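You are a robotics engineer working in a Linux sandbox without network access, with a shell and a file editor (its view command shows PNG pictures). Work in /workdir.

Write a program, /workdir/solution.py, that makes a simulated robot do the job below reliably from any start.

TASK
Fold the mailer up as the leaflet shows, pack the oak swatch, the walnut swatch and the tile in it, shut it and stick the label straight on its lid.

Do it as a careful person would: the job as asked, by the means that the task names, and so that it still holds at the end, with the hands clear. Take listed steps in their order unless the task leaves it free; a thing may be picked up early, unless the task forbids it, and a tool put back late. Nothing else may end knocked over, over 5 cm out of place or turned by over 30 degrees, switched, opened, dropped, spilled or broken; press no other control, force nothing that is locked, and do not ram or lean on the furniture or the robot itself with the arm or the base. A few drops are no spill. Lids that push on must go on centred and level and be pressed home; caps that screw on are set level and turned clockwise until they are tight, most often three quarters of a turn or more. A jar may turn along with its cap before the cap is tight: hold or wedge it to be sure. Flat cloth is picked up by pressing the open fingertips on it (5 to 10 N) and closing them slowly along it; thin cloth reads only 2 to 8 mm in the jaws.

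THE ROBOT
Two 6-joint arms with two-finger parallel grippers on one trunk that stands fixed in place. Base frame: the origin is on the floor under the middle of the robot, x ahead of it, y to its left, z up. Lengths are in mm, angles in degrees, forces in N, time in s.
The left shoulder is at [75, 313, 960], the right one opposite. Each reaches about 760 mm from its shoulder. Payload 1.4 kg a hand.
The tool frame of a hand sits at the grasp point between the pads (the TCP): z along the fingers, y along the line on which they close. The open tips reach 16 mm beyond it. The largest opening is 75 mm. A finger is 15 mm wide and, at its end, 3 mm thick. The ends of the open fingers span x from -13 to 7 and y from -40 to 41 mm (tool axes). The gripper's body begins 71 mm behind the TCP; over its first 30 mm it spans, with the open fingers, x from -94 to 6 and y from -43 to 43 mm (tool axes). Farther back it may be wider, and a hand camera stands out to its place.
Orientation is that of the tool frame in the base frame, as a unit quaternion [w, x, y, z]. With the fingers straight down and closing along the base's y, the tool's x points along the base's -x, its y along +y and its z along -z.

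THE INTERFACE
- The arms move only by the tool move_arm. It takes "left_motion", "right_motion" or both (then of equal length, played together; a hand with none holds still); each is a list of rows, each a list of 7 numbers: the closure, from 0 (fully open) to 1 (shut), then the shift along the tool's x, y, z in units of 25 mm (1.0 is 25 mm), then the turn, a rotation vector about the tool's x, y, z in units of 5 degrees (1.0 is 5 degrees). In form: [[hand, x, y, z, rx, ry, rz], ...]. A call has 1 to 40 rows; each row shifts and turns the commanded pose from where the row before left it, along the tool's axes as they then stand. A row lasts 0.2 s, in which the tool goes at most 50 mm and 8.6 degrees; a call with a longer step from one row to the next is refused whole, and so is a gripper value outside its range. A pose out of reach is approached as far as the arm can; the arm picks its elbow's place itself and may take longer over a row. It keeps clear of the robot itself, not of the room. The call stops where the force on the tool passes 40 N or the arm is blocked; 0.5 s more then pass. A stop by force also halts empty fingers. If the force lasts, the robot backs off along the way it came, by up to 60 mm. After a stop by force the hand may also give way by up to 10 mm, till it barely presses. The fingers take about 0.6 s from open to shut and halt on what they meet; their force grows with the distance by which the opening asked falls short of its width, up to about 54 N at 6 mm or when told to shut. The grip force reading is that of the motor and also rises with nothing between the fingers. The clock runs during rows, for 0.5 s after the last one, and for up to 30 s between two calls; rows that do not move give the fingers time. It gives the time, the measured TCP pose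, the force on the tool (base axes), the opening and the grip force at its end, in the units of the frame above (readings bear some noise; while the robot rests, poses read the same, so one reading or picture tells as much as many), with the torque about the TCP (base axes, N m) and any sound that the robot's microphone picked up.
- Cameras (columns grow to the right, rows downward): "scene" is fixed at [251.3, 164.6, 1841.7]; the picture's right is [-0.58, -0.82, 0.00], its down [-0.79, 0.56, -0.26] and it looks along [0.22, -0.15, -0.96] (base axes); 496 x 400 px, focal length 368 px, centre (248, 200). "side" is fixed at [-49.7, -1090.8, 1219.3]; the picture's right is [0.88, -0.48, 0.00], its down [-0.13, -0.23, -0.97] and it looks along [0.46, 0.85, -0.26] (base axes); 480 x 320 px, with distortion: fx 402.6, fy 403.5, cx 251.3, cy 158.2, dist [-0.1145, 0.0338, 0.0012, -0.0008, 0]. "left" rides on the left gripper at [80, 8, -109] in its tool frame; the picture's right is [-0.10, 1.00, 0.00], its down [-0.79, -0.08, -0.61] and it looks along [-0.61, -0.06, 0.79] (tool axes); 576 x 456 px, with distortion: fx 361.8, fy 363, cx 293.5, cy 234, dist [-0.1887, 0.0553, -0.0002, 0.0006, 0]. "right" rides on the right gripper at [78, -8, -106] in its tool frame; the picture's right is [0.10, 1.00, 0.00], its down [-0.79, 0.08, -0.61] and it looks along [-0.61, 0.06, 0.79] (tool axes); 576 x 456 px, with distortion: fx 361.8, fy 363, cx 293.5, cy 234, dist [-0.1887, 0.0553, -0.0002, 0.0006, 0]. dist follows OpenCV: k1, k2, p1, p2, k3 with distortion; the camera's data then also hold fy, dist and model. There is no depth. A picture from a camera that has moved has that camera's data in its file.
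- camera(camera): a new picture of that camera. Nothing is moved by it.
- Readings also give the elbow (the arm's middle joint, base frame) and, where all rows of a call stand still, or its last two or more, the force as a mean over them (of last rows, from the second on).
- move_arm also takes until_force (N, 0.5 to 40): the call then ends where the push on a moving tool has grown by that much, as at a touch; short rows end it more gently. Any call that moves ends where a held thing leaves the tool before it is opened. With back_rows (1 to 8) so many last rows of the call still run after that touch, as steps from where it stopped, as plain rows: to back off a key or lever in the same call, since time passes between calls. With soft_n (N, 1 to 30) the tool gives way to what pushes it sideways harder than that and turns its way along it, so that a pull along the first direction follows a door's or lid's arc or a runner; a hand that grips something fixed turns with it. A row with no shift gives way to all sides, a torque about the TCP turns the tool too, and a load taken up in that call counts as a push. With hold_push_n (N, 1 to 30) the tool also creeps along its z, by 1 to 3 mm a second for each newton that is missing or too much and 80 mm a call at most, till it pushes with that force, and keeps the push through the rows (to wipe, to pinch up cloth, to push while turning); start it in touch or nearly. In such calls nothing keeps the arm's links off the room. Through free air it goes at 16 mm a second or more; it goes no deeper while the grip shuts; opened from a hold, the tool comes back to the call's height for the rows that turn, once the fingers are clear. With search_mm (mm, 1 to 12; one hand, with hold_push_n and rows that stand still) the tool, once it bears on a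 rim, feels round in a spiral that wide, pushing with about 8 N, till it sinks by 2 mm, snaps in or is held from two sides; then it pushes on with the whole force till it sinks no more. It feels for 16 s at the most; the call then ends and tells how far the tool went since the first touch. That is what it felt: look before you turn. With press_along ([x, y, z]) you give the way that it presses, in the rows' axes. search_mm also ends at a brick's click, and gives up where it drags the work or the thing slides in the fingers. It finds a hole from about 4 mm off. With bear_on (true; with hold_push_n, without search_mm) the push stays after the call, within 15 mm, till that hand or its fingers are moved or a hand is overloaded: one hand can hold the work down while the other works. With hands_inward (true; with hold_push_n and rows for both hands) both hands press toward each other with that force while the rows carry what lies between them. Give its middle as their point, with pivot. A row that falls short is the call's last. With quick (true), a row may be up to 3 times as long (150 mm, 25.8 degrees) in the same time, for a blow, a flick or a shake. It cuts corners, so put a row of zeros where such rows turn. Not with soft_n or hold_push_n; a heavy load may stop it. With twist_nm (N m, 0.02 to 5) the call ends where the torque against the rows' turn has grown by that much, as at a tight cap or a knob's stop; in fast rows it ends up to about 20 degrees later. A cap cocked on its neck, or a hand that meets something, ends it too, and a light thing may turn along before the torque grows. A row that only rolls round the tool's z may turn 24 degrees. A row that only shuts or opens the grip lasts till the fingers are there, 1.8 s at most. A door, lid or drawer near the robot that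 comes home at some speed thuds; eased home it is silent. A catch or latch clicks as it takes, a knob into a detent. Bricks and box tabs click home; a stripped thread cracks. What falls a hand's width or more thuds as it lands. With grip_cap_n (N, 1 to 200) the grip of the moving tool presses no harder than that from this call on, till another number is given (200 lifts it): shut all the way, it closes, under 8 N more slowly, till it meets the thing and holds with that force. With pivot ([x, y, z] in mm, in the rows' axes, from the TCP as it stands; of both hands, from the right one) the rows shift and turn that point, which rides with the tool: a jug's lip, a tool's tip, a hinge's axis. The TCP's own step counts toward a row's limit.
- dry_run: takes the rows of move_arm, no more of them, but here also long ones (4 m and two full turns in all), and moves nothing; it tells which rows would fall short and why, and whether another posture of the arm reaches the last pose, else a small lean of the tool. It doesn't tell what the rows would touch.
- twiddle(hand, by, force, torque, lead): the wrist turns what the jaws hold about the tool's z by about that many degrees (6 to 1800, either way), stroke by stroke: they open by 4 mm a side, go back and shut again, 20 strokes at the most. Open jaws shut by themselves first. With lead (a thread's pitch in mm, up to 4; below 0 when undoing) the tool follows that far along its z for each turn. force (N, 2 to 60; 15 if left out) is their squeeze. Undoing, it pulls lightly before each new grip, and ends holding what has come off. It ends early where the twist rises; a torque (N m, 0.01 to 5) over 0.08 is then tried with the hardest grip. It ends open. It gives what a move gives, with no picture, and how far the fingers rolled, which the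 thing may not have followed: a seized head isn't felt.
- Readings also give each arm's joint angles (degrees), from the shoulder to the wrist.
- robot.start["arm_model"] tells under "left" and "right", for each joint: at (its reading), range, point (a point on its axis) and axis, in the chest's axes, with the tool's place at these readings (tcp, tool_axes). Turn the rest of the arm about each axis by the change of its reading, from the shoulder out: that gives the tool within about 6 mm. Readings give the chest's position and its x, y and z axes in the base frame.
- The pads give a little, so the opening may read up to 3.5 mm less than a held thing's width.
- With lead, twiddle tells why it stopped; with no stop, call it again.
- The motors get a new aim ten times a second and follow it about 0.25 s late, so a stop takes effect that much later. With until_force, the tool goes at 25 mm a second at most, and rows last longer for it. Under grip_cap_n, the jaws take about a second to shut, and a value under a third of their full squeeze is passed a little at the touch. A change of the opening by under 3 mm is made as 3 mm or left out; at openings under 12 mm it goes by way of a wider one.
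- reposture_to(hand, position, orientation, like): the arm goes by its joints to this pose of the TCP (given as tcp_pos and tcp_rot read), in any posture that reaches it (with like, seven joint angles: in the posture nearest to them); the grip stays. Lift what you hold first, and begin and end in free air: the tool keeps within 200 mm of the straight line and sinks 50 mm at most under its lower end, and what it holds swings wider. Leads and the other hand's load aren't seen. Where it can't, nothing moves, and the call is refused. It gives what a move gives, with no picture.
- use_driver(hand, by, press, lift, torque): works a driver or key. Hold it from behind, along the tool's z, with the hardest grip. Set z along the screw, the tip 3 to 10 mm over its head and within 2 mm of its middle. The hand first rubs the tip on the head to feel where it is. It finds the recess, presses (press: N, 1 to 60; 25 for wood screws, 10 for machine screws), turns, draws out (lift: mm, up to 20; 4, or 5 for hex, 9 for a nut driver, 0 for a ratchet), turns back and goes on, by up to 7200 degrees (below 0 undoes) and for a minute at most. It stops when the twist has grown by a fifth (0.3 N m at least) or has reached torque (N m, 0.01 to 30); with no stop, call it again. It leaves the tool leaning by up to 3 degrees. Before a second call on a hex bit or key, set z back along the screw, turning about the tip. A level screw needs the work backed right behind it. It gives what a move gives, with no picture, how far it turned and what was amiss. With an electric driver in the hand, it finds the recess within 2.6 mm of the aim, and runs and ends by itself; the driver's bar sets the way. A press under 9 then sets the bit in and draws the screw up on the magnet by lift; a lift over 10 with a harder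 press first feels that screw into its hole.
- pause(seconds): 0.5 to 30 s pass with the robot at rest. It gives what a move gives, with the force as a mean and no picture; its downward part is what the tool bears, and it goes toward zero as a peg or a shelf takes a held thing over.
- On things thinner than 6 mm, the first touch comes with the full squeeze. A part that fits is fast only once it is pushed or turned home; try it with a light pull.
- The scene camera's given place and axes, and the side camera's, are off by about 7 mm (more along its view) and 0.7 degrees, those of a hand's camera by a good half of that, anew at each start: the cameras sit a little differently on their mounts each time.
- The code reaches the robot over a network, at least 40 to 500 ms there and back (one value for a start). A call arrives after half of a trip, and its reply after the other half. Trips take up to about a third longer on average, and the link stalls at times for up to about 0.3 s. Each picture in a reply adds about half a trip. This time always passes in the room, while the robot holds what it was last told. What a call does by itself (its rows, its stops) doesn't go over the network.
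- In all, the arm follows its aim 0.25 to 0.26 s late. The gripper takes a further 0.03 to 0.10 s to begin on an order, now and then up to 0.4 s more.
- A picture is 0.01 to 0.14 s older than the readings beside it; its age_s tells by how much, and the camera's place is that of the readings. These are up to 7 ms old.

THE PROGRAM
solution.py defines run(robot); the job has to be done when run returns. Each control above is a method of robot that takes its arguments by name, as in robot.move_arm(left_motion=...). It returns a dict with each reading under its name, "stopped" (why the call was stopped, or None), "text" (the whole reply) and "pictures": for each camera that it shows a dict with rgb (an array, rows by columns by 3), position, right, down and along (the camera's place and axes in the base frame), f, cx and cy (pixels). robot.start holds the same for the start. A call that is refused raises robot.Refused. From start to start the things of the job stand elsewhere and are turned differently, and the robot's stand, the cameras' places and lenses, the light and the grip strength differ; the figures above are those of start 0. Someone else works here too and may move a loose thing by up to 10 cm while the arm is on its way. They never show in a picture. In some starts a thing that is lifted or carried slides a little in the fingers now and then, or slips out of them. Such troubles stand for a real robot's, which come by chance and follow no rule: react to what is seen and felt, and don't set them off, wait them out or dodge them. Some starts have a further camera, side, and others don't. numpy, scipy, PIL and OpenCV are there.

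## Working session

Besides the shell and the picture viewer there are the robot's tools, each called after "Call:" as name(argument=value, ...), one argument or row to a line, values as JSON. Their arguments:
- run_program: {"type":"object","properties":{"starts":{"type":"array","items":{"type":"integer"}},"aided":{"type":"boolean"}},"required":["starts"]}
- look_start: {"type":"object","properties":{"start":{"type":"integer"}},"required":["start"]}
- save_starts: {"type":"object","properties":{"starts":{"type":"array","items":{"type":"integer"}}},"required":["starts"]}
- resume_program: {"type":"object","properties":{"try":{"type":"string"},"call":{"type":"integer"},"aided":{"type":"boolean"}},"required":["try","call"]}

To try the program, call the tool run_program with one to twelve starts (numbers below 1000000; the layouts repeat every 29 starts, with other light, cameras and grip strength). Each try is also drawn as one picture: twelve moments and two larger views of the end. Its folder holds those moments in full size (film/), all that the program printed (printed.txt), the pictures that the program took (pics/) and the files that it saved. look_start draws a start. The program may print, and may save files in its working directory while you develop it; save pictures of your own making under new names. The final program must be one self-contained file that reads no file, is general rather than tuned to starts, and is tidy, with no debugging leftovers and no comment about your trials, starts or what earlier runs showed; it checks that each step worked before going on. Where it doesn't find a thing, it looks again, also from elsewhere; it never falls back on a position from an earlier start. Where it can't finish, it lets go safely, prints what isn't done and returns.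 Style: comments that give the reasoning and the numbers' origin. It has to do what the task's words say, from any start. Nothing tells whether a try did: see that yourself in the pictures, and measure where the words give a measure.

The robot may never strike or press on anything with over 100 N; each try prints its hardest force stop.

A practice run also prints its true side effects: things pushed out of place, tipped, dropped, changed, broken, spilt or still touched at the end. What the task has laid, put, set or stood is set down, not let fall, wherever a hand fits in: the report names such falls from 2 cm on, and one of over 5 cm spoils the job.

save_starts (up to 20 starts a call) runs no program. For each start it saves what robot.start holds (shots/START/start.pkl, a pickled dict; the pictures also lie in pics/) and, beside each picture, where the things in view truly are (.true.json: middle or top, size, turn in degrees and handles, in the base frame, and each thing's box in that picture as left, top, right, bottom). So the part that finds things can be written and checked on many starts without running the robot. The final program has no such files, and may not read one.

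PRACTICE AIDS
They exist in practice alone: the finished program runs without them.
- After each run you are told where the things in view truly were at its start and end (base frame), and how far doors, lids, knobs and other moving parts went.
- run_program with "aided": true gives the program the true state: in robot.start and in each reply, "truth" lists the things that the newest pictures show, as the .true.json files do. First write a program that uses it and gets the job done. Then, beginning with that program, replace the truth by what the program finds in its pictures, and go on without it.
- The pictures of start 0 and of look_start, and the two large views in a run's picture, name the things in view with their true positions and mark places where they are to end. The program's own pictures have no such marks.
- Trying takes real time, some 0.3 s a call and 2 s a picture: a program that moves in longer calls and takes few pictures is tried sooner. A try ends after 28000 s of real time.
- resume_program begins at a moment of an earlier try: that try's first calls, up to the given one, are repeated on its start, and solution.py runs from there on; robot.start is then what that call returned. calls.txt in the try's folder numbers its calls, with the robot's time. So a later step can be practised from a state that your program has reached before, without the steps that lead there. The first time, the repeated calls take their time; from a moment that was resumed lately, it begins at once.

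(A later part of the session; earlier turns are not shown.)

```bash
cd /workdir && cat src/g_hands.py src/i_fold.py
```

```text
# ---------------------------------------------------------------- what the hands do

PRESS = 18          # N on the card: enough for friction to hold it, and well short of the 40 N stop
FRICTION = .55      # of card on the table
KEPT = .595         # the share of a bend that a crease keeps ...
CREEP = 7           # ... once it has been held for so many seconds


def crease_moment(name, angle):
    """N mm that hold a crease at that angle: all of the first 12 degrees is spring, and 40 % of the rest."""
    length = np.ptp(np.array(PANELS[name][3]) @ np.abs(PANELS[name][2][::-1]))
    return np.sign(angle) * length * .02 * min(abs(angle), 7 + .4 * abs(angle))


def reaching(arm, p, least=0):
    """The tilt that a hand facing away from its shoulder needs to get down at p."""
    return float(np.clip((arm.outward(p)[1] - 420) / 4.4, least, 38))


class Hands:
    """The strokes that the job is made of."""

    def __init__(self, robot):
        self.robot = robot
        self.body = Body(robot)
        self.left, self.right = self.body.arms
        self.room = Room(self.body)

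    @property
    def mailer(self):
        return self.room.mailer

    def move(self, arm, *poses, **options):
        if not self.body.move(arm, *poses, **options):
            raise Trouble("the %s hand was stopped: %s" % (arm.name, self.body.reply["stopped"]))

    def stroke(self, arm, *poses, **options):
        """Move, and carry on after the stop that comes when card slides out from between the open fingers."""
        holder = self.body.other(arm)
        held = holder.goal
        for _ in range(3):
            if self.body.move(arm, *poses, **options):
                return
            if "left the tool" not in (self.body.reply["stopped"] or ""):
                break
            self.body.move(holder, held)
            poses = poses[np.argmin([norm(pose.p - arm.at().p) for pose in poses]):]
        raise Trouble("the %s hand was stopped: %s" % (arm.name, self.body.reply["stopped"]))

    def dwell(self, seconds=CREEP):
        self.body.read(self.robot.pause(seconds=seconds))

    def go_home(self, *arms):
        for arm in arms:
            if norm(arm.at().p - arm.home().p) > 30:
                self.room.travel(arm, arm.home())

    def approach(self, arm, pose, way=Z * 35, within=1.2):
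        """Travel to a place that far off the pose, then go straight in and settle."""
        self.room.travel(arm, pose.but(way))
        self.move(arm, pose, step=15, rest=1)
        self.body.settle(arm, within=within)

    def press(self, poses, force=PRESS):
        """Set fingertips down and press. The push is aimed for only once they are down."""
        for arm, pose in poses.items():
            self.room.travel(arm, pose.but(Z * 35))
        self.body.move_both({arm: [pose.but(Z * 6)] for arm, pose in poses.items()}, step=15, rest=1)
        self.body.settle(*poses, within=2.5, rounds=2)
        self.body.move_both({arm: [pose.but(push=-Z * 3), pose.but(push=-Z * force)]
                             for arm, pose in poses.items()}, step=4, rest=1)

    def lift_off(self, *arms, height=40):
        """Ease the push, then rise from where the fingertips are."""
        here = {arm: Pose(arm.at().p, arm.goal.R, arm.goal.opening) for arm in arms}
        for arm in arms:
            arm.trim = np.zeros(6)
        self.body.move_both({arm: [pose, pose.but(Z * 12), pose.but(Z * height)] for arm, pose in here.items()},
                            step=15)

    def start_flap(self, arm, name, along=0, tilt=20, facing=1):
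        """Raise a flat flap's edge far enough to get a fingertip under it.

        One fingertip stands on the card behind the crease and the other pad squeezes the flap's edge.
        Rocking about the first bends the crease by 34 degrees, of which 13 stay."""
        crease = Crease(self.mailer, name, facing)
        pivot = crease.flat(along, flap_depth(name) + 4.5 - FULL_OPENING, CARD / 2)

        def span(angle, width, opening, force, share=1.0):
            pose = crease.pose(pivot, angle, tilt, width, 1, -Z * force)
            return pose.but(opening=opening, push=pose.push, moment=share * pose.moment)

        self.approach(arm, span(88, 75, 75, 0).but(Z * 6))
        self.move(arm, span(88, 75, 75, 3, .5), span(88, 75, 75, 20, .7), step=4, rest=1)
        free = span(128, 68, 75, 0)
        self.body.move(arm, span(88, 73, 50, 20, .7), span(88, 71, 50, 21, .7), span(88, 70, 50, 22, .7),
                       span(105, 69, 50, 22), span(128, 68, 50, 22), span(128.5, 68, 50, 20), span(128, 68, 75, 18),
                       free, grip_cap_n=14)
        self.move(arm, free.but(Z * 30), grip_cap_n=200)

# ---------------------------------------------------------------- folding


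class Folder(Mover):
    """The leaflet's steps 2 to 5."""

    def fold_front(self, to):
        """With the blank sideways: the left hand holds the floor, a right finger pushes the wall over."""
        mailer, arm = self.mailer, self.right
        crease = Crease(mailer, "front")

        def finger(angle, effort=0.0, radius=42):
            opening = np.interp(angle, (40, 90), (45, 20))
            return crease.pose(crease.polar(25, radius, angle, -CARD / 2), 60, 20, opening, -1,
                               effort * crease_moment("front", angle) / radius * crease.radial(angle + 90))

        self.press({self.left: bearing_on(mailer.point(0, 26, CARD), tool(mailer.yaw, 20, -35), -Z)})
        self.approach(arm, crease.pose(crease.flat(25, 74, 2), 60, 20, 45, -1), Z * 25)
        self.move(arm, finger(3, radius=48), step=6)
        self.move(arm, *[finger(angle, .8) for angle in np.linspace(15, to, 12)], step=8, rest=1)
        self.body.settle(arm, only=[crease.radial(to + 90)], within=.8)
        self.dwell()
        arm.trim = np.zeros(6)
        self.move(arm, *[finger(angle) for angle in np.linspace(to - 10, 60, 6)], finger(60).but(Z * 55), step=12)
        self.lift_off(self.left)

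    def fold_back(self, to):
        """The left hand grips lid and tuck flap as one and drives the back wall over, the lid leaning back."""
        mailer, arm = self.mailer, self.left
        crease = Crease(mailer, "back")
        edge, grip = TUCK_EDGE - HALF_WIDTH, TUCK_HINGE - LID_HINGE - 14

        def lower_finger(point, slope, opening=70):
            return crease.pose(point, slope, 20, opening, -1)

        def holding(back, lid, opening=0.0, effort=1.0):
            """back is the wall's angle, lid the lid's over the table."""
            hinge = crease.polar(0, WALL, back)
            pose = crease.pose(hinge + grip * crease.radial(lid), lid, 20, opening)
            moment = effort * crease_moment("lid", lid - back)
            push = (effort * crease_moment("back", back) - moment) / WALL * crease.radial(back + 90)
            return pose.but(push=push, moment=np.cross(hinge - pose.p, push) + moment * crease.axis)

        self.press({self.right: mailer.pose((0, -50, CARD + 2.4), -90, 20, 0, 44)})
        # Along the table the fingertip passes clear under the tuck crease, in whose groove it would catch.
        self.approach(arm, lower_finger(crease.flat(0, edge + 12, 2), 55), Z * 25)
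        self.move(arm, lower_finger(crease.flat(0, WALL + grip - 3, 1), 55), step=8, rest=1)
        self.body.settle(arm, within=2, rounds=2)
        spot = crease.polar(0, WALL, 18) + grip * crease.radial(32)
        self.move(arm, lower_finger(spot, 35), lower_finger(spot, 35, 0), step=8, rest=2)
        self.move(arm, *[holding(back, min(back + 10, 60)) for back in np.linspace(30, to, 13)], step=10, rest=1)
        self.body.settle(arm, only=[crease.radial(to + 90)])
        self.dwell()
        arm.trim = np.zeros(6)
        self.move(arm, *[holding(back, 60 - (to - back) / 3, 0, (back - 90) / (to - 90))
                         for back in np.linspace(to - 5, 90, 6)], step=10, rest=1)
        free = arm.goal.but(opening=40)
        self.move(arm, free, free.back(90), step=20)
        self.lift_off(self.right, height=80)

    def wall_grip(self, arm, mailer, opening=0.0):
        """Jaws on the upright front wall, at the arm's own end of it and leaning away from the other end."""
        return mailer.pose((-50 * arm.side, -HALF_WIDTH, 40), -90 * arm.side, 33, 0, opening)

    def grip_wall(self, arm):
        pose = self.wall_grip(arm, self.mailer, 40)
        self.approach(arm, pose.but(self.mailer.axes @ (0, -6, 0)), Z * 45, within=2)
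        self.move(arm, pose, pose.but(opening=0), rest=2, step=6)

    def let_go(self, arm, opening=30, way=Z * 50):
        """Ease all push where the hand stands, open and withdraw."""
        here = Pose(arm.at().p, arm.goal.R, arm.goal.opening)
        arm.trim = np.zeros(6)
        self.move(arm, here, here.but(opening=opening), rest=1, step=8)
        self.move(arm, here.but(way, opening), step=15)

    def carry(self, goal):
        """The left hand takes the mailer by its front wall to the goal, a little above the table."""
        arm, start = self.left, self.mailer
        self.grip_wall(arm)
        way = [self.wall_grip(arm, start.toward(goal, t)).but(Z * 22) for t in np.linspace(0, 1, 8)]
        self.move(arm, *way, step=12)
        self.room.mailer = start.toward(goal, 1)
        self.set_down(self.wall_grip(arm, self.mailer), 0)
        self.let_go(arm)

    def fold_ear(self, arm, wall, to):
        """Pinch the ear from above and turn the hand about its crease. The grip keeps the wall upright, too."""
        mailer, s = self.mailer, -arm.side
        t, flip, tilt = (-1, 0, 5) if wall == "front" else (1, 180, 33)

        def holding(angle, opening=0.0, effort=0.0):
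            along = vec(s * cos(angle), -t * sin(angle), 0)
            pose = mailer.pose(vec(s * EAR_HINGE, t * HALF_WIDTH, 44) + 35 * along, bearing(along) - 90 + flip, tilt,
                               0, opening)
            return pose.but(moment=-s * t * Z * effort * crease_moment("left back ear", angle))

        # Where the wrist can't roll back as far as the ear stands, the jaws meet it askew.
        name = "%s %s ear" % (arm.name, wall)
        first = next((angle for angle in np.arange(mailer.angles[name], to, 5)
                      if arm.solve(holding(angle), spare=6) is not None), to)
        start = holding(first, 34 + .4 * (first - mailer.angles[name]))
        start = start.but((mailer.on(name, s * 125, t * 108) - start.p) * (1, 1, 0))
        self.approach(arm, start, -start.R[:, 2] * 45, within=2)
        self.move(arm, start.but(opening=0), holding(first), step=6, rest=2)
        self.move(arm, *[holding(angle, 0, 1) for angle in np.linspace(first + 10, to, 12)], step=8, rest=1)
        self.body.settle(arm, within=1.5, rounds=2)
        self.dwell()
        self.move(arm, *[holding(angle) for angle in np.linspace(to - 10, 90, 5)], step=8, rest=1)
        self.let_go(arm, 24, -arm.goal.R[:, 2] * 45)

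    def roll_side(self, arm):
        """Raise the outer wall and roll the inner wall over the ears, in one stroke of the inner finger."""
        mailer, s, side, holder = self.mailer, -arm.side, arm.name, self.body.other(arm)
        crease = Crease(mailer, side + " outer")

        def shape(outer, roll):
            return mailer.folded({side + " outer": outer, side + " top": roll / 2, side + " inner": roll / 2})

        def raising(outer):
            """Until the inner wall is steeper than the finger's back, its edge rides on that."""
            roll = .4 * outer
            edge = shape(outer, roll).on(side + " inner", s * SIDE_EDGE, -7, -CARD / 2)
            slope = max(outer + roll, 55)
            tip = edge - 19 * crease.radial(slope) - 3 * crease.radial(slope + 90)
            tip[2] = max(tip[2], mailer.origin[2] + 4)
            return crease.pose(tip, 43, 25, np.interp(outer, (45, 80), (0, 66)), 1)

        def rolling(roll, squeeze=0.0):
            """From 90 degrees on, the outer finger keeps the outer wall from springing back."""
            tip = shape(90, roll).on(side + " inner", s * 206, -7, -CARD / 2)
            slope = np.interp(roll, (40, 90, 140), (45, 60, 88))
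            width = ((crease.origin - tip) @ crease.out + CARD / 2) / sin(slope)
            opening = np.interp(roll, (65, 95), (66, width))
            pose = crease.pose(tip, slope, 25, opening, 1)
            return pose.but(opening=opening - squeeze, push=-Z * 2 * sin(roll))

        # The other hand holds the far back ear down on the floor, which keeps the back wall upright.
        def ear_grip(back, opening=0.0):
            pose = mailer.pose((-s * EAR_HINGE, 22, 42), 0, 25, 0, opening)
            return pose.swung(mailer.point(0, HALF_WIDTH), (back - 90) * mailer.axes[:, 0])

        grip = ear_grip(max(mailer.angles["back"], 92 * (mailer.angles[holder.name + " outer"] < 45)))
        self.approach(holder, ear_grip(mailer.angles["back"], 34), Z * 40, within=2)
        self.move(holder, ear_grip(mailer.angles["back"]), rest=4, grip_cap_n=20)
        self.move(holder, grip.but(push=-Z * 8), step=4, rest=1)
        self.move(holder, grip.swung(mailer.point(-s * HALF_LENGTH, 0), -s * 6 * mailer.axes[:, 1]).but(push=-Z * 3),
                  step=6, rest=1)
        under = raising(10)
        self.approach(arm, under.but(crease.out * 28), Z * 30, within=2)
        self.move(arm, under, step=8)
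        self.move(holder, grip.but(push=-Z * 10), step=6, rest=1)
        self.stroke(arm, *[raising(outer) for outer in range(20, 91, 10)], step=10, rest=1)
        for roll in ((45,55,65),(75,85,95),(105,115,125),(135,145,155),(165,175,180)):
            self.stroke(arm, *[rolling(r) for r in roll], step=8, rest=1)
            self.body.settle(arm, within=2, rounds=1)
        self.stroke(arm, rolling(180, 9), rest=3)
        self.dwell()
        self.let_go(arm, 30, Z * 70)
        self.let_go(holder)
        self.move(holder, holder.goal, grip_cap_n=200)
```

```bash
cd /workdir && cat src/h_move.py src/x_dev.py e23.py e24.py mk.sh lg2.sh
```

```text
# ---------------------------------------------------------------- making room

SAMPLES = ("oak swatch", "walnut swatch", "tile")
STROKE = vec(100, 100, 32)          # the most that one stroke shifts and turns the blank
GRIP_SPOTS = np.array([(u, v, CARD) for u in range(-210, 211, 30) for v in range(-90, 271, 30)
                       if PANEL_MAP[v + 116:v + 145, u + 226:u + 255].min() >= 0])


def strokes_between(a, b):
    return max(norm((b.origin - a.origin)[:2]) / STROKE[0], abs(b.yaw - a.yaw) / STROKE[2])


def stations(route, per_stroke=4):
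    """Places of the mailer along a route."""
    places = []
    for a, b in zip(route, route[1:]):
        count = int(np.ceil(per_stroke * strokes_between(a, b))) + 1
        places += [a.toward(b, (i + 1) / count) for i in range(count)]
    return places


def footprint(places):
    return np.vstack([place.origin + RIM_PLACE[::3] @ place.axes.T + Z * 8 for place in places])


class Mover(Hands):
    """Sets samples aside and slides the flat blank to where both hands can work on it."""

    def route(self, goal):
        """The shortest way for the blank that keeps it on the table and off the feeder and the leaflet."""
        room, start = self.room, self.mailer
        fixed = [box for name, box in room.things.items() if name not in SAMPLES]

        def clearance(places):
            rim = footprint(places)
            # The blank's weight centres 45 mm behind the middle of its floor.
            return min([box.distance(rim).min() for box in fixed]
                       + [place.point(0, 45)[0] - room.edge - 20 for place in places])

        short = wrap(goal.yaw - start.yaw)
        routes = []
        for swivel in (short, short - 360 * np.sign(short))[:1 + (abs(short) > 130)]:
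            end = Mailer(goal.origin, start.yaw + swivel)
            routes += [[start, end]]
            routes += [[start, Mailer((x, y, goal.origin[2]), start.yaw + share * swivel), end]
                       for x in np.linspace(max(room.edge + 50, 340), min(room.edge + 200, 520), 5)
                       for y in range(-70, 180, 40) for share in (0, .25, .5, .75, 1)]
        routes.sort(key=lambda route: sum(map(strokes_between, route, route[1:])) + .2 * len(route))
        enough, best = min(25, clearance([start]) - 1, clearance([goal]) - 1), (-np.inf, None)
        for route in routes:
            best = max(best, (clearance(stations(route)), route), key=lambda each: each[0])
            if best[0] >= enough:
                break
        return best[1]

    def pressing(self, arm, spot, places):
        """Poses of shut fingers that ride on a spot of the blank through those places."""
        points = [place.point(*spot) for place in places]
        R = tool(arm.outward(np.mean(points, 0))[0] * .7, max(reaching(arm, p) for p in points))
        return [bearing_on(p, R, -Z) for p in points]

    def grip_spots(self, places):
        """Where both hands can press on the blank all through a stroke, well apart; None if nowhere."""
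        paths = np.array([place.origin + GRIP_SPOTS @ place.axes.T for place in places])
        usable = (paths[..., 0] > max(self.room.edge + 25, 300)).all(0)
        far = [np.linalg.norm((paths - arm.shoulder)[..., :2], axis=-1).max(0) for arm in self.body.arms]
        fit = [np.where(usable & (r < 590), -.4 * np.maximum(r - 450, 0)
                        - np.maximum(360 - paths[..., 0].min(0), 0), -np.inf) for r in far]
        apart = (paths[:, :, None, 1] - paths[:, None, :, 1]).min(0)
        score = np.where(apart > 140, fit[0][:, None] + fit[1] - np.abs(apart - 250) / 2, -np.inf)
        for flat in np.argsort(-score, axis=None)[:25]:
            i, j = np.unravel_index(flat, score.shape)
            if not np.isfinite(score[i, j]):
                break
            poses = {arm: self.pressing(arm, GRIP_SPOTS[k], places) for arm, k in zip(self.body.arms, (i, j))}
            boxes = self.room.things | {"table": self.room.table}
            if all(self.room.margin(arm, [pose, pose.but(Z * 40), self.dragging(pose, poses[arm])], ("table",),
                                    other, boxes) > 12
                   for arm in poses for pose, other in zip(poses[arm], poses[self.body.other(arm)])):
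                return poses
        return None

    @staticmethod
    def dragging(pose, path):
        way = path[-1].p - path[0].p
        return pose.but(push=(PRESS - 3) * (FRICTION * way / max(norm(way), 8) - Z))

    def slide_once(self, goal):
        """One stroke along the route: pressing fingertips grip the card a little better than the table does."""
        start, after = self.route(goal)[:2]
        whole = 1 / max(strokes_between(start, after), 1)
        for share in (whole, whole * .6, whole * .3):
            poses = self.grip_spots([start.toward(after, share * t) for t in (0, .5, 1)])
            if poses:
                break
        else:
            raise Trouble("the hands find no hold on the blank")
        self.press({arm: path[0] for arm, path in poses.items()}, PRESS - 3)
        self.body.move_both({arm: [self.dragging(pose, path) for pose in path] for arm, path in poses.items()},
                            step=12, rest=1)
        self.body.settle(*poses, within=5, rounds=2, only=(X, Y), most=15)
        self.lift_off(*poses)

    def sample_grasp(self, name, tidy=False):
        """The best grasp across the sample's width, or None. One that is not tidy may be askew or off centre."""
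        box, arm, found = self.room.things[name], self.left, []
        out, _ = arm.outward(box.centre)
        along = out + wrap(box.yaw - out, 180)
        for heading in (along, along - 180 * np.sign(along - out)):
            for skew in (0,) if tidy else (0, 12, 24, 34):
                for tilt in (25, 31, 37) if tidy else (25, 31, 37, 43, 15, 5):
                    for back in (0,) if tidy else (0, 12, 22):
                        cost = skew + back + abs(tilt - 25) / 2 + abs(heading - out) / 10
                        place = box.centre - back * turn(Z * heading)[:, 0] - Z * (SAMPLE[2] / 2 - 3.5)
                        R = tool(heading - skew * np.sign(heading - out), tilt)
                        found.append((cost, Pose(place + Z * TIP_HALF * sin(tilt), R, 72 if skew else 66)))
        for _, pose in sorted(found, key=lambda each: each[0]):
            if self.room.margin(arm, [pose, pose.but(Z * 28)], (name, "table") + tuple(NAMES)) > 4:
                return pose
        return None

    def take_sample(self, name, pose):
        arm = self.left
        self.approach(arm, pose, Z * 28, within=1.5)
        self.move(arm, pose.but(opening=25), rest=4, grip_cap_n=10)
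        self.move(arm, pose.but(opening=0), rest=1, grip_cap_n=200)
        if not SAMPLE[1] - 6 < arm.opening < 66:
            self.move(arm, pose.but(), pose.but(Z * 28), step=15)
            return False
        return True

    def set_down(self, pose, opening):
        """Lower what the left hand holds until the ground bears it, and let go."""
        arm = self.left
        self.move(arm, pose.but(Z * 6, 0), step=15, rest=1)
        self.body.settle(arm, within=1.5)
        self.move(arm, pose.but(opening=0, push=-Z * 3), step=4, rest=1)
        self.move(arm, pose.but(opening=opening), rest=2)

    def parking_place(self, name, busy):
        """The nearest free spot at which the left hand can take the sample up again with ease."""
        room, arm, box = self.room, self.left, self.room.things[name]
        others = [room.things[other].centre for other in SAMPLES if other != name and other in room.things]
        spots = np.array([(x, y, box.centre[2]) for x in np.arange(max(room.edge + 60, 350), 620, 15)
                          for y in np.arange(250, room.table.centre[1] + room.table.half[1] - 60, 15)])
        spots = spots[np.linalg.norm((spots - arm.shoulder)[:, :2], axis=1) < 570]
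        free = np.linalg.norm(spots[:, None] - busy, axis=2).min(1) > 62
        for other in others:
            free &= np.linalg.norm(spots - other, axis=1) > 90
        return sorted(spots[free], key=lambda spot: norm(spot - box.centre))

    def park(self, name, busy):
        """Carry a sample aside, low over the table, and leave it pointing away from the shoulder."""
        room, arm, box = self.room, self.left, self.room.things[name]
        grasp = self.sample_grasp(name)
        if grasp is None:
            raise Trouble("the %s is out of reach" % name)
        heading = bearing(grasp.R[:, 1]) - 90
        boxes = {key: each for key, each in room.obstacles().items() if key != name}
        for spot in self.parking_place(name, busy)[:60]:
            swivel = wrap(arm.outward(spot)[0] - heading)
            way = [grasp.swung(box.centre, Z * swivel * t).but((spot - box.centre) * t + Z * 28, 0)
                   for t in np.linspace(0, 1, 5)]
            end = way[-1].but(-Z * 28, 60)
            if room.margin(arm, way + [end], ("table",), boxes=boxes) > 6:
                break
        else:
            raise Trouble("there is no room to set the %s aside" % name)
        if self.take_sample(name, grasp):
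            self.body.move(arm, *way, step=20)
            self.set_down(end, 60)
            self.move(arm, end.but(Z * 28), step=15)
            room.things[name] = Box(spot, SAMPLE, turn(Z * (heading + swivel)))

# ---------------------------------------------------------------- dev only
import os, pickle, re, time, sys
np.set_printoptions(precision=1, suppress=True, linewidth=200)
START = int((re.findall(r'start(\d+)', os.getcwd()) or [0])[0])
SHORT={'front':'F','back':'B','right front ear':'RFe','left front ear':'LFe','right back ear':'RBe','left back ear':'LBe','right outer':'Ro','left outer':'Lo','right top':'Rt','left top':'Lt','right inner':'Ri','left inner':'Li','lid':'lid','tuck':'tuck','right wing':'Rw','left wing':'Lw'}
def mine(n):
    n=n[7:].replace('wall top','top').replace(' wall','').replace(' flap','').replace('lid wing','wing'); return n
def log(*a):
    with open('log.txt','a') as f: f.write(' '.join(str(x) for x in a)+'\n')
class Dev:
    """wraps the robot: counts calls, keeps the newest truth"""
    def __init__(s,robot):
        s.r=robot; s.start=robot.start; s.Refused=robot.Refused; s.n=0; s.things={}; s.ang={}; s.fresh=set(); s.take(robot.start); s.shots=[]; s.t=0
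    def take(s,r):
        t=r.get('truth',[]); s.fresh=set()
        for x in (t.get('things',[]) if isinstance(t,dict) else t):
            s.things[x['name']]=x
            if x['name'].startswith('mailer ') and 'now' in x: s.ang[mine(x['name'])]=x['now']; s.fresh.add(mine(x['name']))
        s.t=r.get('t',getattr(s,'t',0))
    def __getattr__(s,name):
        def call(**k):
            r=getattr(s.r,name)(**k); s.n+=1; s.take(r)
            for key,v in r.items():
                if 'reach' in key or 'sound' in key or 'heard' in key: log('!! #%d'%s.n,key,str(v)[:160])
            for line in str(r.get('text','')).splitlines():
                if re.search(r'click|thud|crack|heard|sound|microph',line): log('!! #%d'%s.n,line[:140])
            if r.get('stopped'): log('!! #%d stopped'%s.n,r['stopped'])
            return r
        return call
    def load(s,body):
        c=pickle.load(open('/workdir/cache/cal_%d.pkl'%START,'rb')); s.c=c
        for a in body.arms: a.error=c['err'][a.name].copy(); body.anchor(a)
    def tomine(s,p):
        (o,y),(o2,y2)=s.c['true'],s.c['mine']; return o2+turn(Z*(y2-y))@(np.array(p,float)-o)
    def mailer(s):
        m=s.things['mailer']; return Mailer(s.tomine([*m['centre'][:2],740]),m['yaw']+s.c['mine'][1]-s.c['true'][1],s.ang)
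    def state(s):
        m=s.things.get('mailer')
        return ' '.join('%s%s%g'%(SHORT[n],'=' if n in s.fresh else '~',round(s.ang[n])) for n in SHORT if abs(s.ang.get(n,0))>=1)+(' | %g %g %g y%g t%g'%(*m['centre'],m['yaw'],m['tilt']) if m else '')
    def show(s,body,arm,M,tag=''):
        P=arm.at(); log('#%d'%s.n,tag,arm.name[0],M.own(P.p),'e',(P.p-arm.goal.p)@M.axes,'F',np.round(np.array(body.reply[arm.name+'_ft_force'])@M.axes),s.state())
    def snap(s,body,cam,tag=''):
        r=s.camera(camera=cam); s.shots.append(dict(cam=cam,pic=r['pictures'][cam],reply={k:v for k,v in body.reply.items() if k not in('pictures','text','truth')},ang=dict(s.ang),fresh=set(s.fresh),things=dict(s.things),tag=tag))
        pickle.dump(s.shots,open('shots.pkl','wb'))
    def save(s,body,name,extra=None):
        os.makedirs('st',exist_ok=True)
        pickle.dump(dict(arms=[a.__dict__|dict(goal=a.goal.__dict__) for a in body.arms],ang=s.ang,things=s.things,n=s.n,extra=extra,c=getattr(s,'c',None)),open('state_%s.pkl'%name if name else 'st/%d.pkl'%s.n,'wb'))
        if name: log('== saved',name,'at call',s.n,'t',s.t)
    def restore(s,body,path):
        d=pickle.load(open(path,'rb')); s.ang=d['ang']|s.ang; s.things=d['things']|s.things; s.n=d['n']; s.c=d['c']
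        for a,x in zip(body.arms,d['arms']): a.__dict__.update(x); a.goal=Pose(**x['goal'])
        return d['extra']
EDGE={0:353,14:303,22:295,24:195}
class Aided:
    """truth in place of vision"""
    def setup(s,path=None):
        d=s.robot
        if path: s.room.__dict__.update({k:v for k,v in d.restore(s.body,'/workdir/runs/'+path).items()}); s.room.table=Box(*s.room.table); s.room.things={k:Box(*v) for k,v in s.room.things.items()}; s.room.mailer=Mailer(*s.room.mailer)
        else:
            d.load(s.body); e=EDGE[START%29]; o=d.tomine((e+350,-15,720)); s.room.table=Box(o,(700,1300,40))
            s.room.things['leaflet']=Box(d.tomine((e+450+150,0,900)),(300,520,320))
            s.look_label(); s.look(False)
        play=Body.play
        def logged(b,tracks,rest=0,**o):
            r=play(b,tracks,rest,**o)
            if MOCK:
                for a in tracks:
                    q=a.solve(a.goal,-9); a.q=q+a.flex(q,a.goal); a.read_pose=a.chain(a.q)[:2]; a.keep=a.q
                for a in b.arms:
                    if hasattr(a,'keep'): a.q=a.keep
                for a,t in tracks.items():
                    o2=b.other(a); ob=arm_balls(o2,o2.joints(*o2.aim),o2.opening)
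                    w=min((min(BEAM.gap(B[:-6])+15,ball_gap(B,ob)),i) for i,(q,op) in enumerate(t) for B in [arm_balls(a,q,op)])
                    if w[0]<12: log('!! commanded gap %.0f in row %d of %d'%(*w,len(t)),a.name)
                    w=min(a.leeway(q) for q,op in t)
                    if w<3: log('!! leeway %.1f'%w,a.name)
                    B=arm_balls(a,a.q,a.opening); w=ball_gap(B,arm_balls(o2,o2.q,o2.opening))
                    if w<12: log('!! hands gap %.0f'%w)
            if not MOCK: s.save(None)
            f=sys._getframe(1); names=[]
            while f and len(names)<9: names.append(f.f_code.co_name); f=f.f_back
            if 'travel' in names or 'settle' in names: return r
            s.note(tracks,[n for n in names if n not in('move','move_both','swing','logged','stroke')][0]); return r
        Body.play=logged
        settle=Body.settle
        def settled(b,*arms,**o):
            r=settle(b,*arms,**o); s.note(arms,'settled'); return r
        Body.settle=settled
    def note(s,arms,tag):
        M=s.mailer; d=s.robot
        log('#%d'%d.n,tag,*['%s %s e%s F%s o%.0f'%(a.name[0],np.round(M.own(a.at().p)),np.round((a.at().p-a.goal.p)@M.axes),np.round(np.array(s.body.reply[a.name+'_ft_force'])@M.axes),a.opening) for a in arms],d.state())
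    def look_label(s):
        d=s.robot; x=d.things['label']; R=turn(Z*x['yaw'])
        s.room.things['feeder']=Box(d.tomine(vec(*x['centre'][:2],778)+R@(0,36,0)),(120,142,76),R)
    def look(s,snap=True,expect=None):
        d=s.robot
        if MOCK and snap:
            if expect: s.room.mailer=expect
            return
        if snap: d.snap(s.body,'scene')
        s.room.mailer=d.mailer()
        for k in SAMPLES: x=d.things[k]; s.room.things[k]=Box(d.tomine(x['centre']),SAMPLE,turn(Z*x['yaw']))
        log('look',d.state())
    def save(s,name):
        r=s.room; B=lambda b:(b.centre,2*b.half,b.axes)
        s.robot.save(s.body,name,dict(table=B(r.table),things={k:B(v) for k,v in r.things.items()},mailer=(r.mailer.origin,r.mailer.yaw,r.mailer.angles)))
MOCK='mock' in os.getcwd()
class J(Aided,Folder): pass
def run(robot):
    j=J(Dev(robot)); j.setup('042_start0/state_front.pkl'); L,R=j.body.arms; room=j.room
    j.start_flap(L,'tuck'); j.look(expect=j.mailer.folded({'tuck':13})); j.fold_back(148); room.mailer=j.mailer.folded({'back':82,'lid':-45}); j.go_home(L,R); j.look(); j.save('back')
    assert MOCK or j.mailer.angles['back']>70
    j.carry(Mailer((425,70,j.mailer.origin[2]),-90)); j.go_home(L); j.look(); j.save('carried')
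    for arm in (R,L):
        o=j.body.other(arm); j.press({o:bearing_on(j.mailer.point(190*arm.side,0,CARD),tool(j.mailer.yaw+90,10),-Z)},12)
        for wall in ('front','back'):
            j.fold_ear(arm,wall,148); room.mailer=j.mailer.folded({arm.name+' '+wall+' ear':88})
        j.lift_off(o); j.go_home(arm,o); j.look(); j.save('ears_'+arm.name)
    for arm in (L,):
        j.roll_side(arm); room.mailer=j.mailer.folded({arm.name+' '+k:90 for k in('outer','top','inner')}); j.go_home(L,R); j.look(); j.save('side_'+arm.name)
class J(Aided,Folder): pass
def run(robot):
    j=J(Dev(robot)); j.setup('043_start0/st/243.pkl'); L,R=j.body.arms; room=j.room
    p=L.goal.but(opening=0)
    for cap,f in ((10,8),(10,20),(7,20)):
        j.body.move(L,p.but(push=-Z*f),rest=4,grip_cap_n=cap)
    log([l[:60] for l in j.body.reply['text'].splitlines() if not l.startswith(('left_','right_','chest'))][:12])
    j.let_go(L,30,Z*70); j.move(L,L.goal,grip_cap_n=200); j.look(); M=j.mailer
    for v in (25,-25):
        j.press({L:bearing_on(M.point(-88,v,67),tool(M.yaw+90,5,0),-Z,0)},10)
        for f in (15,20,25): j.move(L,L.goal.but(push=-Z*f),rest=3)
        j.lift_off(L)
    j.let_go(R); j.go_home(R); j.look(); M=j.mailer
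    room.travel(L,M.pose((-20,-20,110),50,10,0,70)); j.robot.snap(j.body,'left')
    j.go_home(L); j.look(); j.save('one')
#!/bin/bash
cd /workdir; cat src/[a-w]_*.py src/x_dev.py "$@" > solution.py; python3 -c "import ast;ast.parse(open('solution.py').read())"
#!/bin/bash
# like lg.sh but prints only the angles that changed
n=$(ls /workdir/runs | tail -1 | cut -c1-3)
for d in /workdir/runs/${n}_*; do echo "== $(basename $d)"; python3 - "$d" "${1:-.}" "${2:-400}" <<'PY'
import re,sys
last={};lm=None;out=[]
for l in open(sys.argv[1]+'/log.txt'):
    l=re.sub(r'-0([] ])',r'0\1',re.sub(r'\.( |\])',r'\1',re.sub(r' +',' ',re.sub(r'\[ +','[',l.rstrip()))))
    if not re.search(sys.argv[2],l) and not l.startswith(('!!','==')): continue
    if ' | ' in l or l.endswith('|'):
        h,m=l.rsplit('|',1); A=dict(re.findall(r' (\w+)[=~](-?\d+)',h)); h=re.sub(r' \w+[=~]-?\d+','',h)
        ch=['%s=%s'%(k,A.get(k,'0')) for k in dict.fromkeys(list(A)+list(last)) if abs(int(A.get(k,0))-int(last.get(k,0)))>=2 or l.startswith('look') and abs(int(A.get(k,0)))>1]
        for c in ch: k,v=c.split('='); last[k]=v
        l=h.strip()+' '+' '.join(ch)+(' |'+m if m!=lm else ''); lm=m
    out.append(l[:220])
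print('\n'.join(out[-int(sys.argv[3]):]))
PY
grep -A60 Traceback $d/printed.txt | tail -1; done; date +%H:%M
```

```bash
cd /workdir && cat src/d_vision.py mock.py off.py; ls start0/pics runs/045_start0 runs/045_start0/pics | head -60
```

```text
# ---------------------------------------------------------------- pictures


class View:
    """A picture with its camera's lens and place."""

    def __init__(self, data):
        self.rgb = np.asarray(data["rgb"])
        self.focal = vec(data["f"], data.get("fy", data["f"]))
        self.centre = vec(data["cx"], data["cy"])
        self.dist = np.array(data.get("dist", np.zeros(5)), float)
        u, _, vt = np.linalg.svd(np.array([data["right"], data["down"], data["along"]], float).T)
        self.eye, self.axes = np.array(data["position"], float), u @ vt
        self.doubt = vec(8, 8, 12, .8, .8, .8)      # of the place and turn of the camera
        soft = cv2.GaussianBlur(self.rgb.astype(np.float32), (0, 0), .7) + 2
        self.light = soft.max(2)
        # Card is brown and the table blue-grey; this ratio tells them apart in sun and shade alike.
        self.warmth = (soft[..., 0] - soft[..., 2]) / (soft[..., 0] + soft[..., 2])
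        self.hidden = np.zeros(self.light.shape, bool)

    def nudged(self, change):
        other = object.__new__(View)
        other.__dict__.update(self.__dict__, eye=self.eye + change[:3], axes=turn(change[3:6]) @ self.axes)
        return other

    def pixels(self, points):
        """Where points show; NaN behind the camera or far to its side, where the lens model fails."""
        local = (np.asarray(points, float) - self.eye) @ self.axes
        flat = local[..., :2] / np.maximum(local[..., 2:], 1e-6)
        flat[(np.abs(flat) > 1.5).any(-1)] = np.nan
        x, y = flat[..., 0], flat[..., 1]
        k1, k2, p1, p2, k3 = self.dist
        r = x * x + y * y
        bend = 1 + r * (k1 + r * (k2 + r * k3))
        return self.centre + self.focal * np.stack([x * bend + 2 * p1 * x * y + p2 * (r + 2 * x * x),
                                                    y * bend + p1 * (r + 2 * y * y) + 2 * p2 * x * y], -1)

    def rays(self, pixels):
        seen = ((np.asarray(pixels, float) - self.centre) / self.focal).reshape(-1, 1, 2)
        flat = cv2.undistortPointsIter(seen, np.eye(3), self.dist, None, None, (3, 20, 1e-8))[:, 0]
        return np.c_[flat, np.ones(len(flat))] @ self.axes.T

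    def on_level(self, pixels, z):
        rays = self.rays(pixels)
        return self.eye + rays * (z - self.eye[2]) / rays[:, 2:]

    def masked(self, image):
        return np.where(self.hidden, np.nan, image).astype(np.float32)

    def hide_black(self):
        """Mark the black hands: broad, dark and without colour."""
        dark = (self.light < .45 * np.percentile(self.light, 75)) & (self.warmth < .14)
        dark = cv2.morphologyEx(dark.astype(np.uint8), cv2.MORPH_OPEN, np.ones((5, 5)))
        self.hidden |= cv2.dilate(dark, np.ones((7, 7))) > 0


def sample(image, pixels):
    """The image between its pixels; NaN outside of it."""
    where = np.nan_to_num(pixels, nan=-9).astype(np.float32)
    shape = where.shape[:-1]
    where = where.reshape(-1, shape[-1], 2)
    if not where.size:
        return np.zeros(shape + image.shape[2:], np.float32)
    values = cv2.remap(image, where[..., 0], where[..., 1], cv2.INTER_LINEAR,
                       borderMode=cv2.BORDER_CONSTANT, borderValue=(np.nan,) * 3)
    return values.reshape(shape + image.shape[2:])


def rim_points(mailer, chosen, sink):
    """Room places and outward directions of rim points, sink mm off the card's middle plane."""
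    R, t = mailer.frames()
    owner = RIM_OWNER[chosen]
    places = RIM_PLACE[chosen] + np.outer(sink, Z)
    return np.einsum("nij,nj->ni", R[owner], places) + t[owner], np.einsum("nij,nj->ni", R[owner], RIM_NORMAL[chosen])


def visible_rim(view, mailer):
    """The rim points that stand out against what is not card: index, sink, pixel and outward direction there."""
    chosen = np.arange(len(RIM_OWNER))
    places, outward = rim_points(mailer, chosen, np.zeros(len(chosen)))
    faces = mailer.frames()[0][RIM_OWNER][:, :, 2]
    to_eye = view.eye - places
    # A cut edge turned toward the camera is dark, and reads as half card; else the near face bounds it.
    sink = np.where((to_eye * outward).sum(1) > 0, 0, np.sign((to_eye * faces).sum(1)) * CARD / 2)
    places = places + faces * sink[:, None]
    pixels = view.pixels(places)
    along = view.pixels(places + np.cross(faces, outward)) - pixels
    normals = along[:, ::-1] * (1, -1) / np.maximum(np.linalg.norm(along, axis=1, keepdims=True), 1e-9)
    normals *= np.sign(((view.pixels(places + outward) - pixels) * normals).sum(1, keepdims=True))
    size = vec(*view.light.shape[::-1])
    chosen = np.flatnonzero((np.abs(pixels - size / 2) < size / 2 + 40).all(1) & np.isfinite(normals).all(1))
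    if not len(chosen):
        return chosen, sink[chosen], pixels[chosen], normals[chosen]
    gap = np.maximum(2.0, 3.0 * view.focal[0] / np.linalg.norm(to_eye[chosen], axis=1))[:, None]
    probes = [pixels[chosen] + k * gap * normals[chosen] for k in (-1, 1, 2)]
    met = mailer.hit(view.eye, view.rays(np.concatenate(probes)))[0].reshape(3, -1)
    chosen = chosen[(met[0] >= 0) & (met[1] < 0) & (met[2] < 0)]
    return chosen, sink[chosen], pixels[chosen], normals[chosen]


def find_steps(image, pixels, normals, reach):
    """How far along each normal the image falls most steeply, and by how much."""
    offsets = np.arange(-reach - 2, reach + 2.01, .5)
    profile = sample(image, pixels[:, None] + normals[:, None] * offsets[:, None])
    fall = (profile[:, :-8] + profile[:, 2:-6] - profile[:, 6:-2] - profile[:, 8:]) / 2
    whole = np.isfinite(fall).all(1)
    fall = np.nan_to_num(fall)
    near = np.abs(np.arange(fall.shape[1]) - fall.argmax(1)[:, None]) < 6
    weights = np.clip(fall - .7 * fall.max(1, keepdims=True), 0, None) * near
    return (weights * offsets[4:-4]).sum(1) / (weights.sum(1) + 1e-9), np.where(whole, fall.max(1), np.nan)


CARD_WARMTH = 0.3       # above the table's


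def card_edges(view, mailer, reach):
    """Rim points matched to the picture, and the share of those in sight that found an edge."""
    chosen, sink, pixels, normals = visible_rim(view, mailer)
    offsets, falls = find_steps(view.masked(view.warmth / CARD_WARMTH), pixels, normals, reach)
    good = np.nan_to_num(falls) > .35
    found = (pixels + offsets[:, None] * normals)[good]
    return (chosen[good], sink[good], found, normals[good]), good.sum() / max(np.isfinite(falls).sum(), 1)


def edge_errors(view, mailer, edges):
    chosen, sink, found, normals = edges
    return np.nan_to_num(((view.pixels(rim_points(mailer, chosen, sink)[0]) - found) * normals).sum(1), nan=30)


def sight_blank(view, mailer):
    """Fit a hand camera's place to the flat blank: the view put right, and how well that is known."""
    _, _, pixels, normals = visible_rim(view, mailer)
    if len(pixels) < 40:
        return None
    # Up to 6 degrees and 20 mm of error shift the picture by some 60 pixels: find that shift first.
    image = view.masked(np.clip(view.warmth / CARD_WARMTH, -.2, 1))
    shifts = np.stack(np.meshgrid(*[np.arange(-66, 67, 3)] * 2), -1).reshape(-1, 1, 2)
    contrast = sample(image, pixels - 5 * normals + shifts) - sample(image, pixels + 5 * normals + shifts)
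    dx, dy = shifts[np.nansum(contrast, 1).argmax(), 0]
    change = np.r_[0, 0, 0, np.degrees(view.axes @ (dy, -dx, 0) / view.focal[0])]
    for reach in (14, 10, 7, 5, 3, 3):
        edges, share = card_edges(view.nudged(change), mailer, reach)
        if len(edges[0]) < 40:
            return None
        fit = least_squares(lambda x: np.r_[edge_errors(view.nudged(x), mailer, edges), x[:3] / 30, x[3:] / 10],
                            change, loss="cauchy", f_scale=reach / 5, max_nfev=12)
        change = fit.x
    if share < .6 or np.median(np.abs(fit.fun)) > .7:
        return None
    return view.nudged(change), np.linalg.inv(fit.jac.T @ fit.jac)


FINGER_CORNERS = np.array([[6.5, -39, 15.5], [6.5, 39, 15.5]])      # topmost in a hand camera's picture


def finger_pixels(light, guesses):
    """The tops of the two open black fingers in a picture that is light around them, or None."""
    found = []
    for guess in guesses:
        left, top = np.round(guess).astype(int) - 32
        patch = cv2.resize(light[top:top + 72, left:left + 64], None, fx=4, fy=4, interpolation=cv2.INTER_CUBIC)
        black, behind = np.percentile(patch, 3), np.median(patch[:32])
        labels = cv2.connectedComponents((patch < (black + behind) / 2).astype(np.uint8))[1]
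        if behind < 1.6 * black or not labels[-1].any():
            return None
        rows, columns = np.nonzero(labels == np.bincount(labels[-1][labels[-1] > 0]).argmax())
        if rows.min() < 8:
            return None
        crown = (rows >= rows.min() + 6) & (rows < rows.min() + 12)
        found.append((left, top) + (vec(columns[crown].mean(), rows.min()) + .5) / 4 - .5)
    return np.array(found)


class HandView(View):
    """A picture from a hand, placed by what is known of that arm's errors."""

    def __init__(self, data, arm):
        super().__init__(data)
        p, R = arm.read_pose
        self.arm, self.q, self.torques = arm, arm.q.copy(), arm.weight_torques(arm.q)
        self.mount = R.T @ (self.eye - p), R.T @ self.axes
        self.eye, self.axes = self.placed(arm.error)
        self.doubt = vec(1.2, 1.2, 1.2, .2, .2, .2)
        self.hide_black()

    def mounted(self, error):
        return self.mount[0] + error[21:24], turn(error[18:21]) @ self.mount[1]

    def placed(self, error):
        p, R = self.arm.truly(self.q, error, self.torques)
        eye, axes = self.mounted(error)
        return p + R @ eye, R @ axes

    def own_fingers(self, error):
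        """The pixels at which the open fingers' corners should show."""
        view = self.nudged(np.zeros(6))
        view.eye, view.axes = self.mounted(error)
        return view.pixels(FINGER_CORNERS)


def calibrate(sightings, fingers, mailer):
    """Fit both arms' errors and the blank's place to the sightings; returns the blank and the worst miss."""
    arms = list(fingers)
    weights = []
    for view, seen, spread in sightings:
        # The joints' play isn't modelled: it leaves about a millimetre and 0.2 degrees in each sighting.
        weights.append(np.linalg.cholesky(np.linalg.inv(spread + np.diag(view.doubt ** 2))).T)

    def misses(x):
        errors = {arm: x[4 + 24 * i:28 + 24 * i] for i, arm in enumerate(arms)}
        swivel, out = turn(Z * x[3]), []
        for (view, seen, _), weight in zip(sightings, weights):
            eye, axes = view.placed(errors[view.arm])
            eye = mailer.origin + swivel.T @ (eye - mailer.origin - x[:3])
            out.append(weight @ np.r_[eye - seen.eye, rotvec(swivel.T @ axes @ seen.axes.T)])
        for arm, (view, pixels) in fingers.items():
            out += [(errors[arm] - ERROR_USUAL) / ERROR_SPREAD, (view.own_fingers(errors[arm]) - pixels).ravel() / .7]
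        return np.concatenate(out + [x[:4] / 100])

    start = np.concatenate([np.zeros(4)] + [arm.error for arm in arms])
    fit = least_squares(misses, start, loss="soft_l1", f_scale=2, x_scale="jac", max_nfev=25)
    for i, arm in enumerate(arms):
        arm.error = fit.x[4 + 24 * i:28 + 24 * i]
    each = np.linalg.norm(fit.fun[:6 * len(sightings)].reshape(-1, 6), axis=1)
    return Mailer(mailer.origin + fit.x[:3], mailer.yaw + fit.x[3], mailer.angles), each

"""offline dry run of solution.py: perfect arms, nothing moves. usage: mock.py [state.pkl|start]"""
import sys,os,pickle,runpy,copy,traceback,numpy as np,json
from scipy.spatial.transform import Rotation as Rot
arg=sys.argv[1] if len(sys.argv)>1 else '0'
n=int(arg) if arg.isdigit() else 0
d='/tmp/mock_start%d'%n; os.makedirs(d,exist_ok=True); os.chdir(d)
if os.path.exists('log.txt'): os.remove('log.txt')
G=runpy.run_path('/workdir/solution.py')
class Refused(Exception): pass
class Robot:
    Refused=Refused
    def __init__(s):
        s.start=pickle.load(open('/workdir/shots/%d/start.pkl'%(n%29),'rb'))
        if arg.isdigit(): s.start['truth']=json.load(open('/workdir/shots/%d/pics/000_scene.true.json'%(n%29)))['things']
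        s.r={k:v for k,v in s.start.items() if k not in('truth',)}; s.arms={k:G['Arm'](k) for k in('left','right')}
        s.pose={k:(np.array(s.r[k+'_tcp_pos']),G['from_quaternion'](s.r[k+'_tcp_rot'])) for k in s.arms}; s.t=0
        if not arg.isdigit():
            for a in pickle.load(open('/workdir/'+arg,'rb'))['arms']: s.pose[a['name']]=a['aim']; s.put(a['name'],a['opening'])
            s.start=dict(s.r)
    def put(s,k,op):
        p,R=s.pose[k]; q=s.arms[k].joints(p,R); s.r[k+'_tcp_pos']=p; s.r[k+'_tcp_rot']=np.roll(Rot.from_matrix(R).as_quat(),1); s.r[k+'_joint angles']=np.insert(q,2,0); s.r[k+'_opening']=op
    def move_arm(s,left_motion=None,right_motion=None,**o):
        for k,m in(('left',left_motion),('right',right_motion)):
            if not m: continue
            p,R=s.pose[k]
            for r in m:
                r=np.array(r); assert np.linalg.norm(r[1:4])*25<=50 and np.linalg.norm(r[4:])*5<=8.6
                p=p+R@r[1:4]*25; R=R@G['turn'](r[4:]*5)
            s.pose[k]=p,R; s.put(k,75*(1-r[0]))
            if s.arms[k].leeway(np.delete(s.r[k+'_joint angles'],2))<0: print('aim beyond limits',k,np.round(s.r[k+'_joint angles']))
        s.t+=.2*len(left_motion or right_motion)+.7; s.r['t']=s.t
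        return dict(s.r,stopped=None)
    def camera(s,camera): return dict(s.r,stopped=None)
    def pause(s,seconds): return dict(s.r,stopped=None)
g=G['run'].__globals__
g['Body'].settle=lambda *a,**k:0
g['Dev'].snap=lambda *a,**k:None
g['Mover'].take_sample=lambda j,name,pose:(j.approach(j.left,pose,g['Z']*28),True)[1]
r=Robot()
try: G['run'](r); print('mock ok, t=%.0f'%r.t)
except Exception: print(''.join(l for l in traceback.format_exc().splitlines(True)[3:] if not set(l)<=set(' ~^\n'))[-700:]); os.system('tail -2 log.txt')
os.system('grep -A1 "!!" log.txt | grep -v ^-- | cut -c1-100')
import glob,pickle,json,time,os
exec(''.join(open(f).read() for f in sorted(glob.glob('/workdir/src/[a-w]_*.py'))))
np.set_printoptions(precision=1,suppress=True,linewidth=200)
class FakeRobot:
    def __init__(s,n=0): s.start=pickle.load(open('/workdir/shots/%d/start.pkl'%n,'rb'))
def world(F=(425,70,-90),angles=None,edge=353):
    j=Hands(FakeRobot()); r=j.room; r.table=Box((edge+350,-15,720),(700,1300,40)); r.things={'leaflet':Box((edge+600,0,900),(300,520,320))}
    r.mailer=Mailer((F[0],F[1],740),F[2],angles or {'front':88,'back':82,'lid':-42,'tuck':5})
    return j
def put(arm,pose):
    arm.q=arm.solve(pose,-5); arm.opening=pose.opening; arm.goal=pose; arm.aim=arm.chain(arm.q)[:2]
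def why(room,arm,pose,boxes,beside=None):
    q=arm.solve(pose,0)
    if q is None: return 'X'
    B=arm_balls(arm,q,pose.opening)
    d={k:b.gap(B) for k,b in boxes.items()}|{'other':ball_gap(B,room.other_balls(arm,beside)),'lee':4*arm.leeway(q),'elbow':q[2]-ELBOW_BENT,'beam':BEAM.gap(B[:-6])+15}
    k=min(d,key=d.get); return '%.0f%s'%(d[k],'' if d[k]>12 else ':'+k.replace('right ','').replace('left ',''))
runs/045_start0:
calls.txt
film
film.png
log.txt
pics
printed.txt
shots.pkl
solution.py
st
state_one.pkl

runs/045_start0/pics:
299_scene.json
299_scene.png
320_scene.json
320_scene.png
322_left.json
322_left.png
324_scene.json
324_scene.png

start0/pics:
000_left.json
000_left.png
000_right.json
000_right.png
000_scene.json
000_scene.png
000_side.json
000_side.png
```

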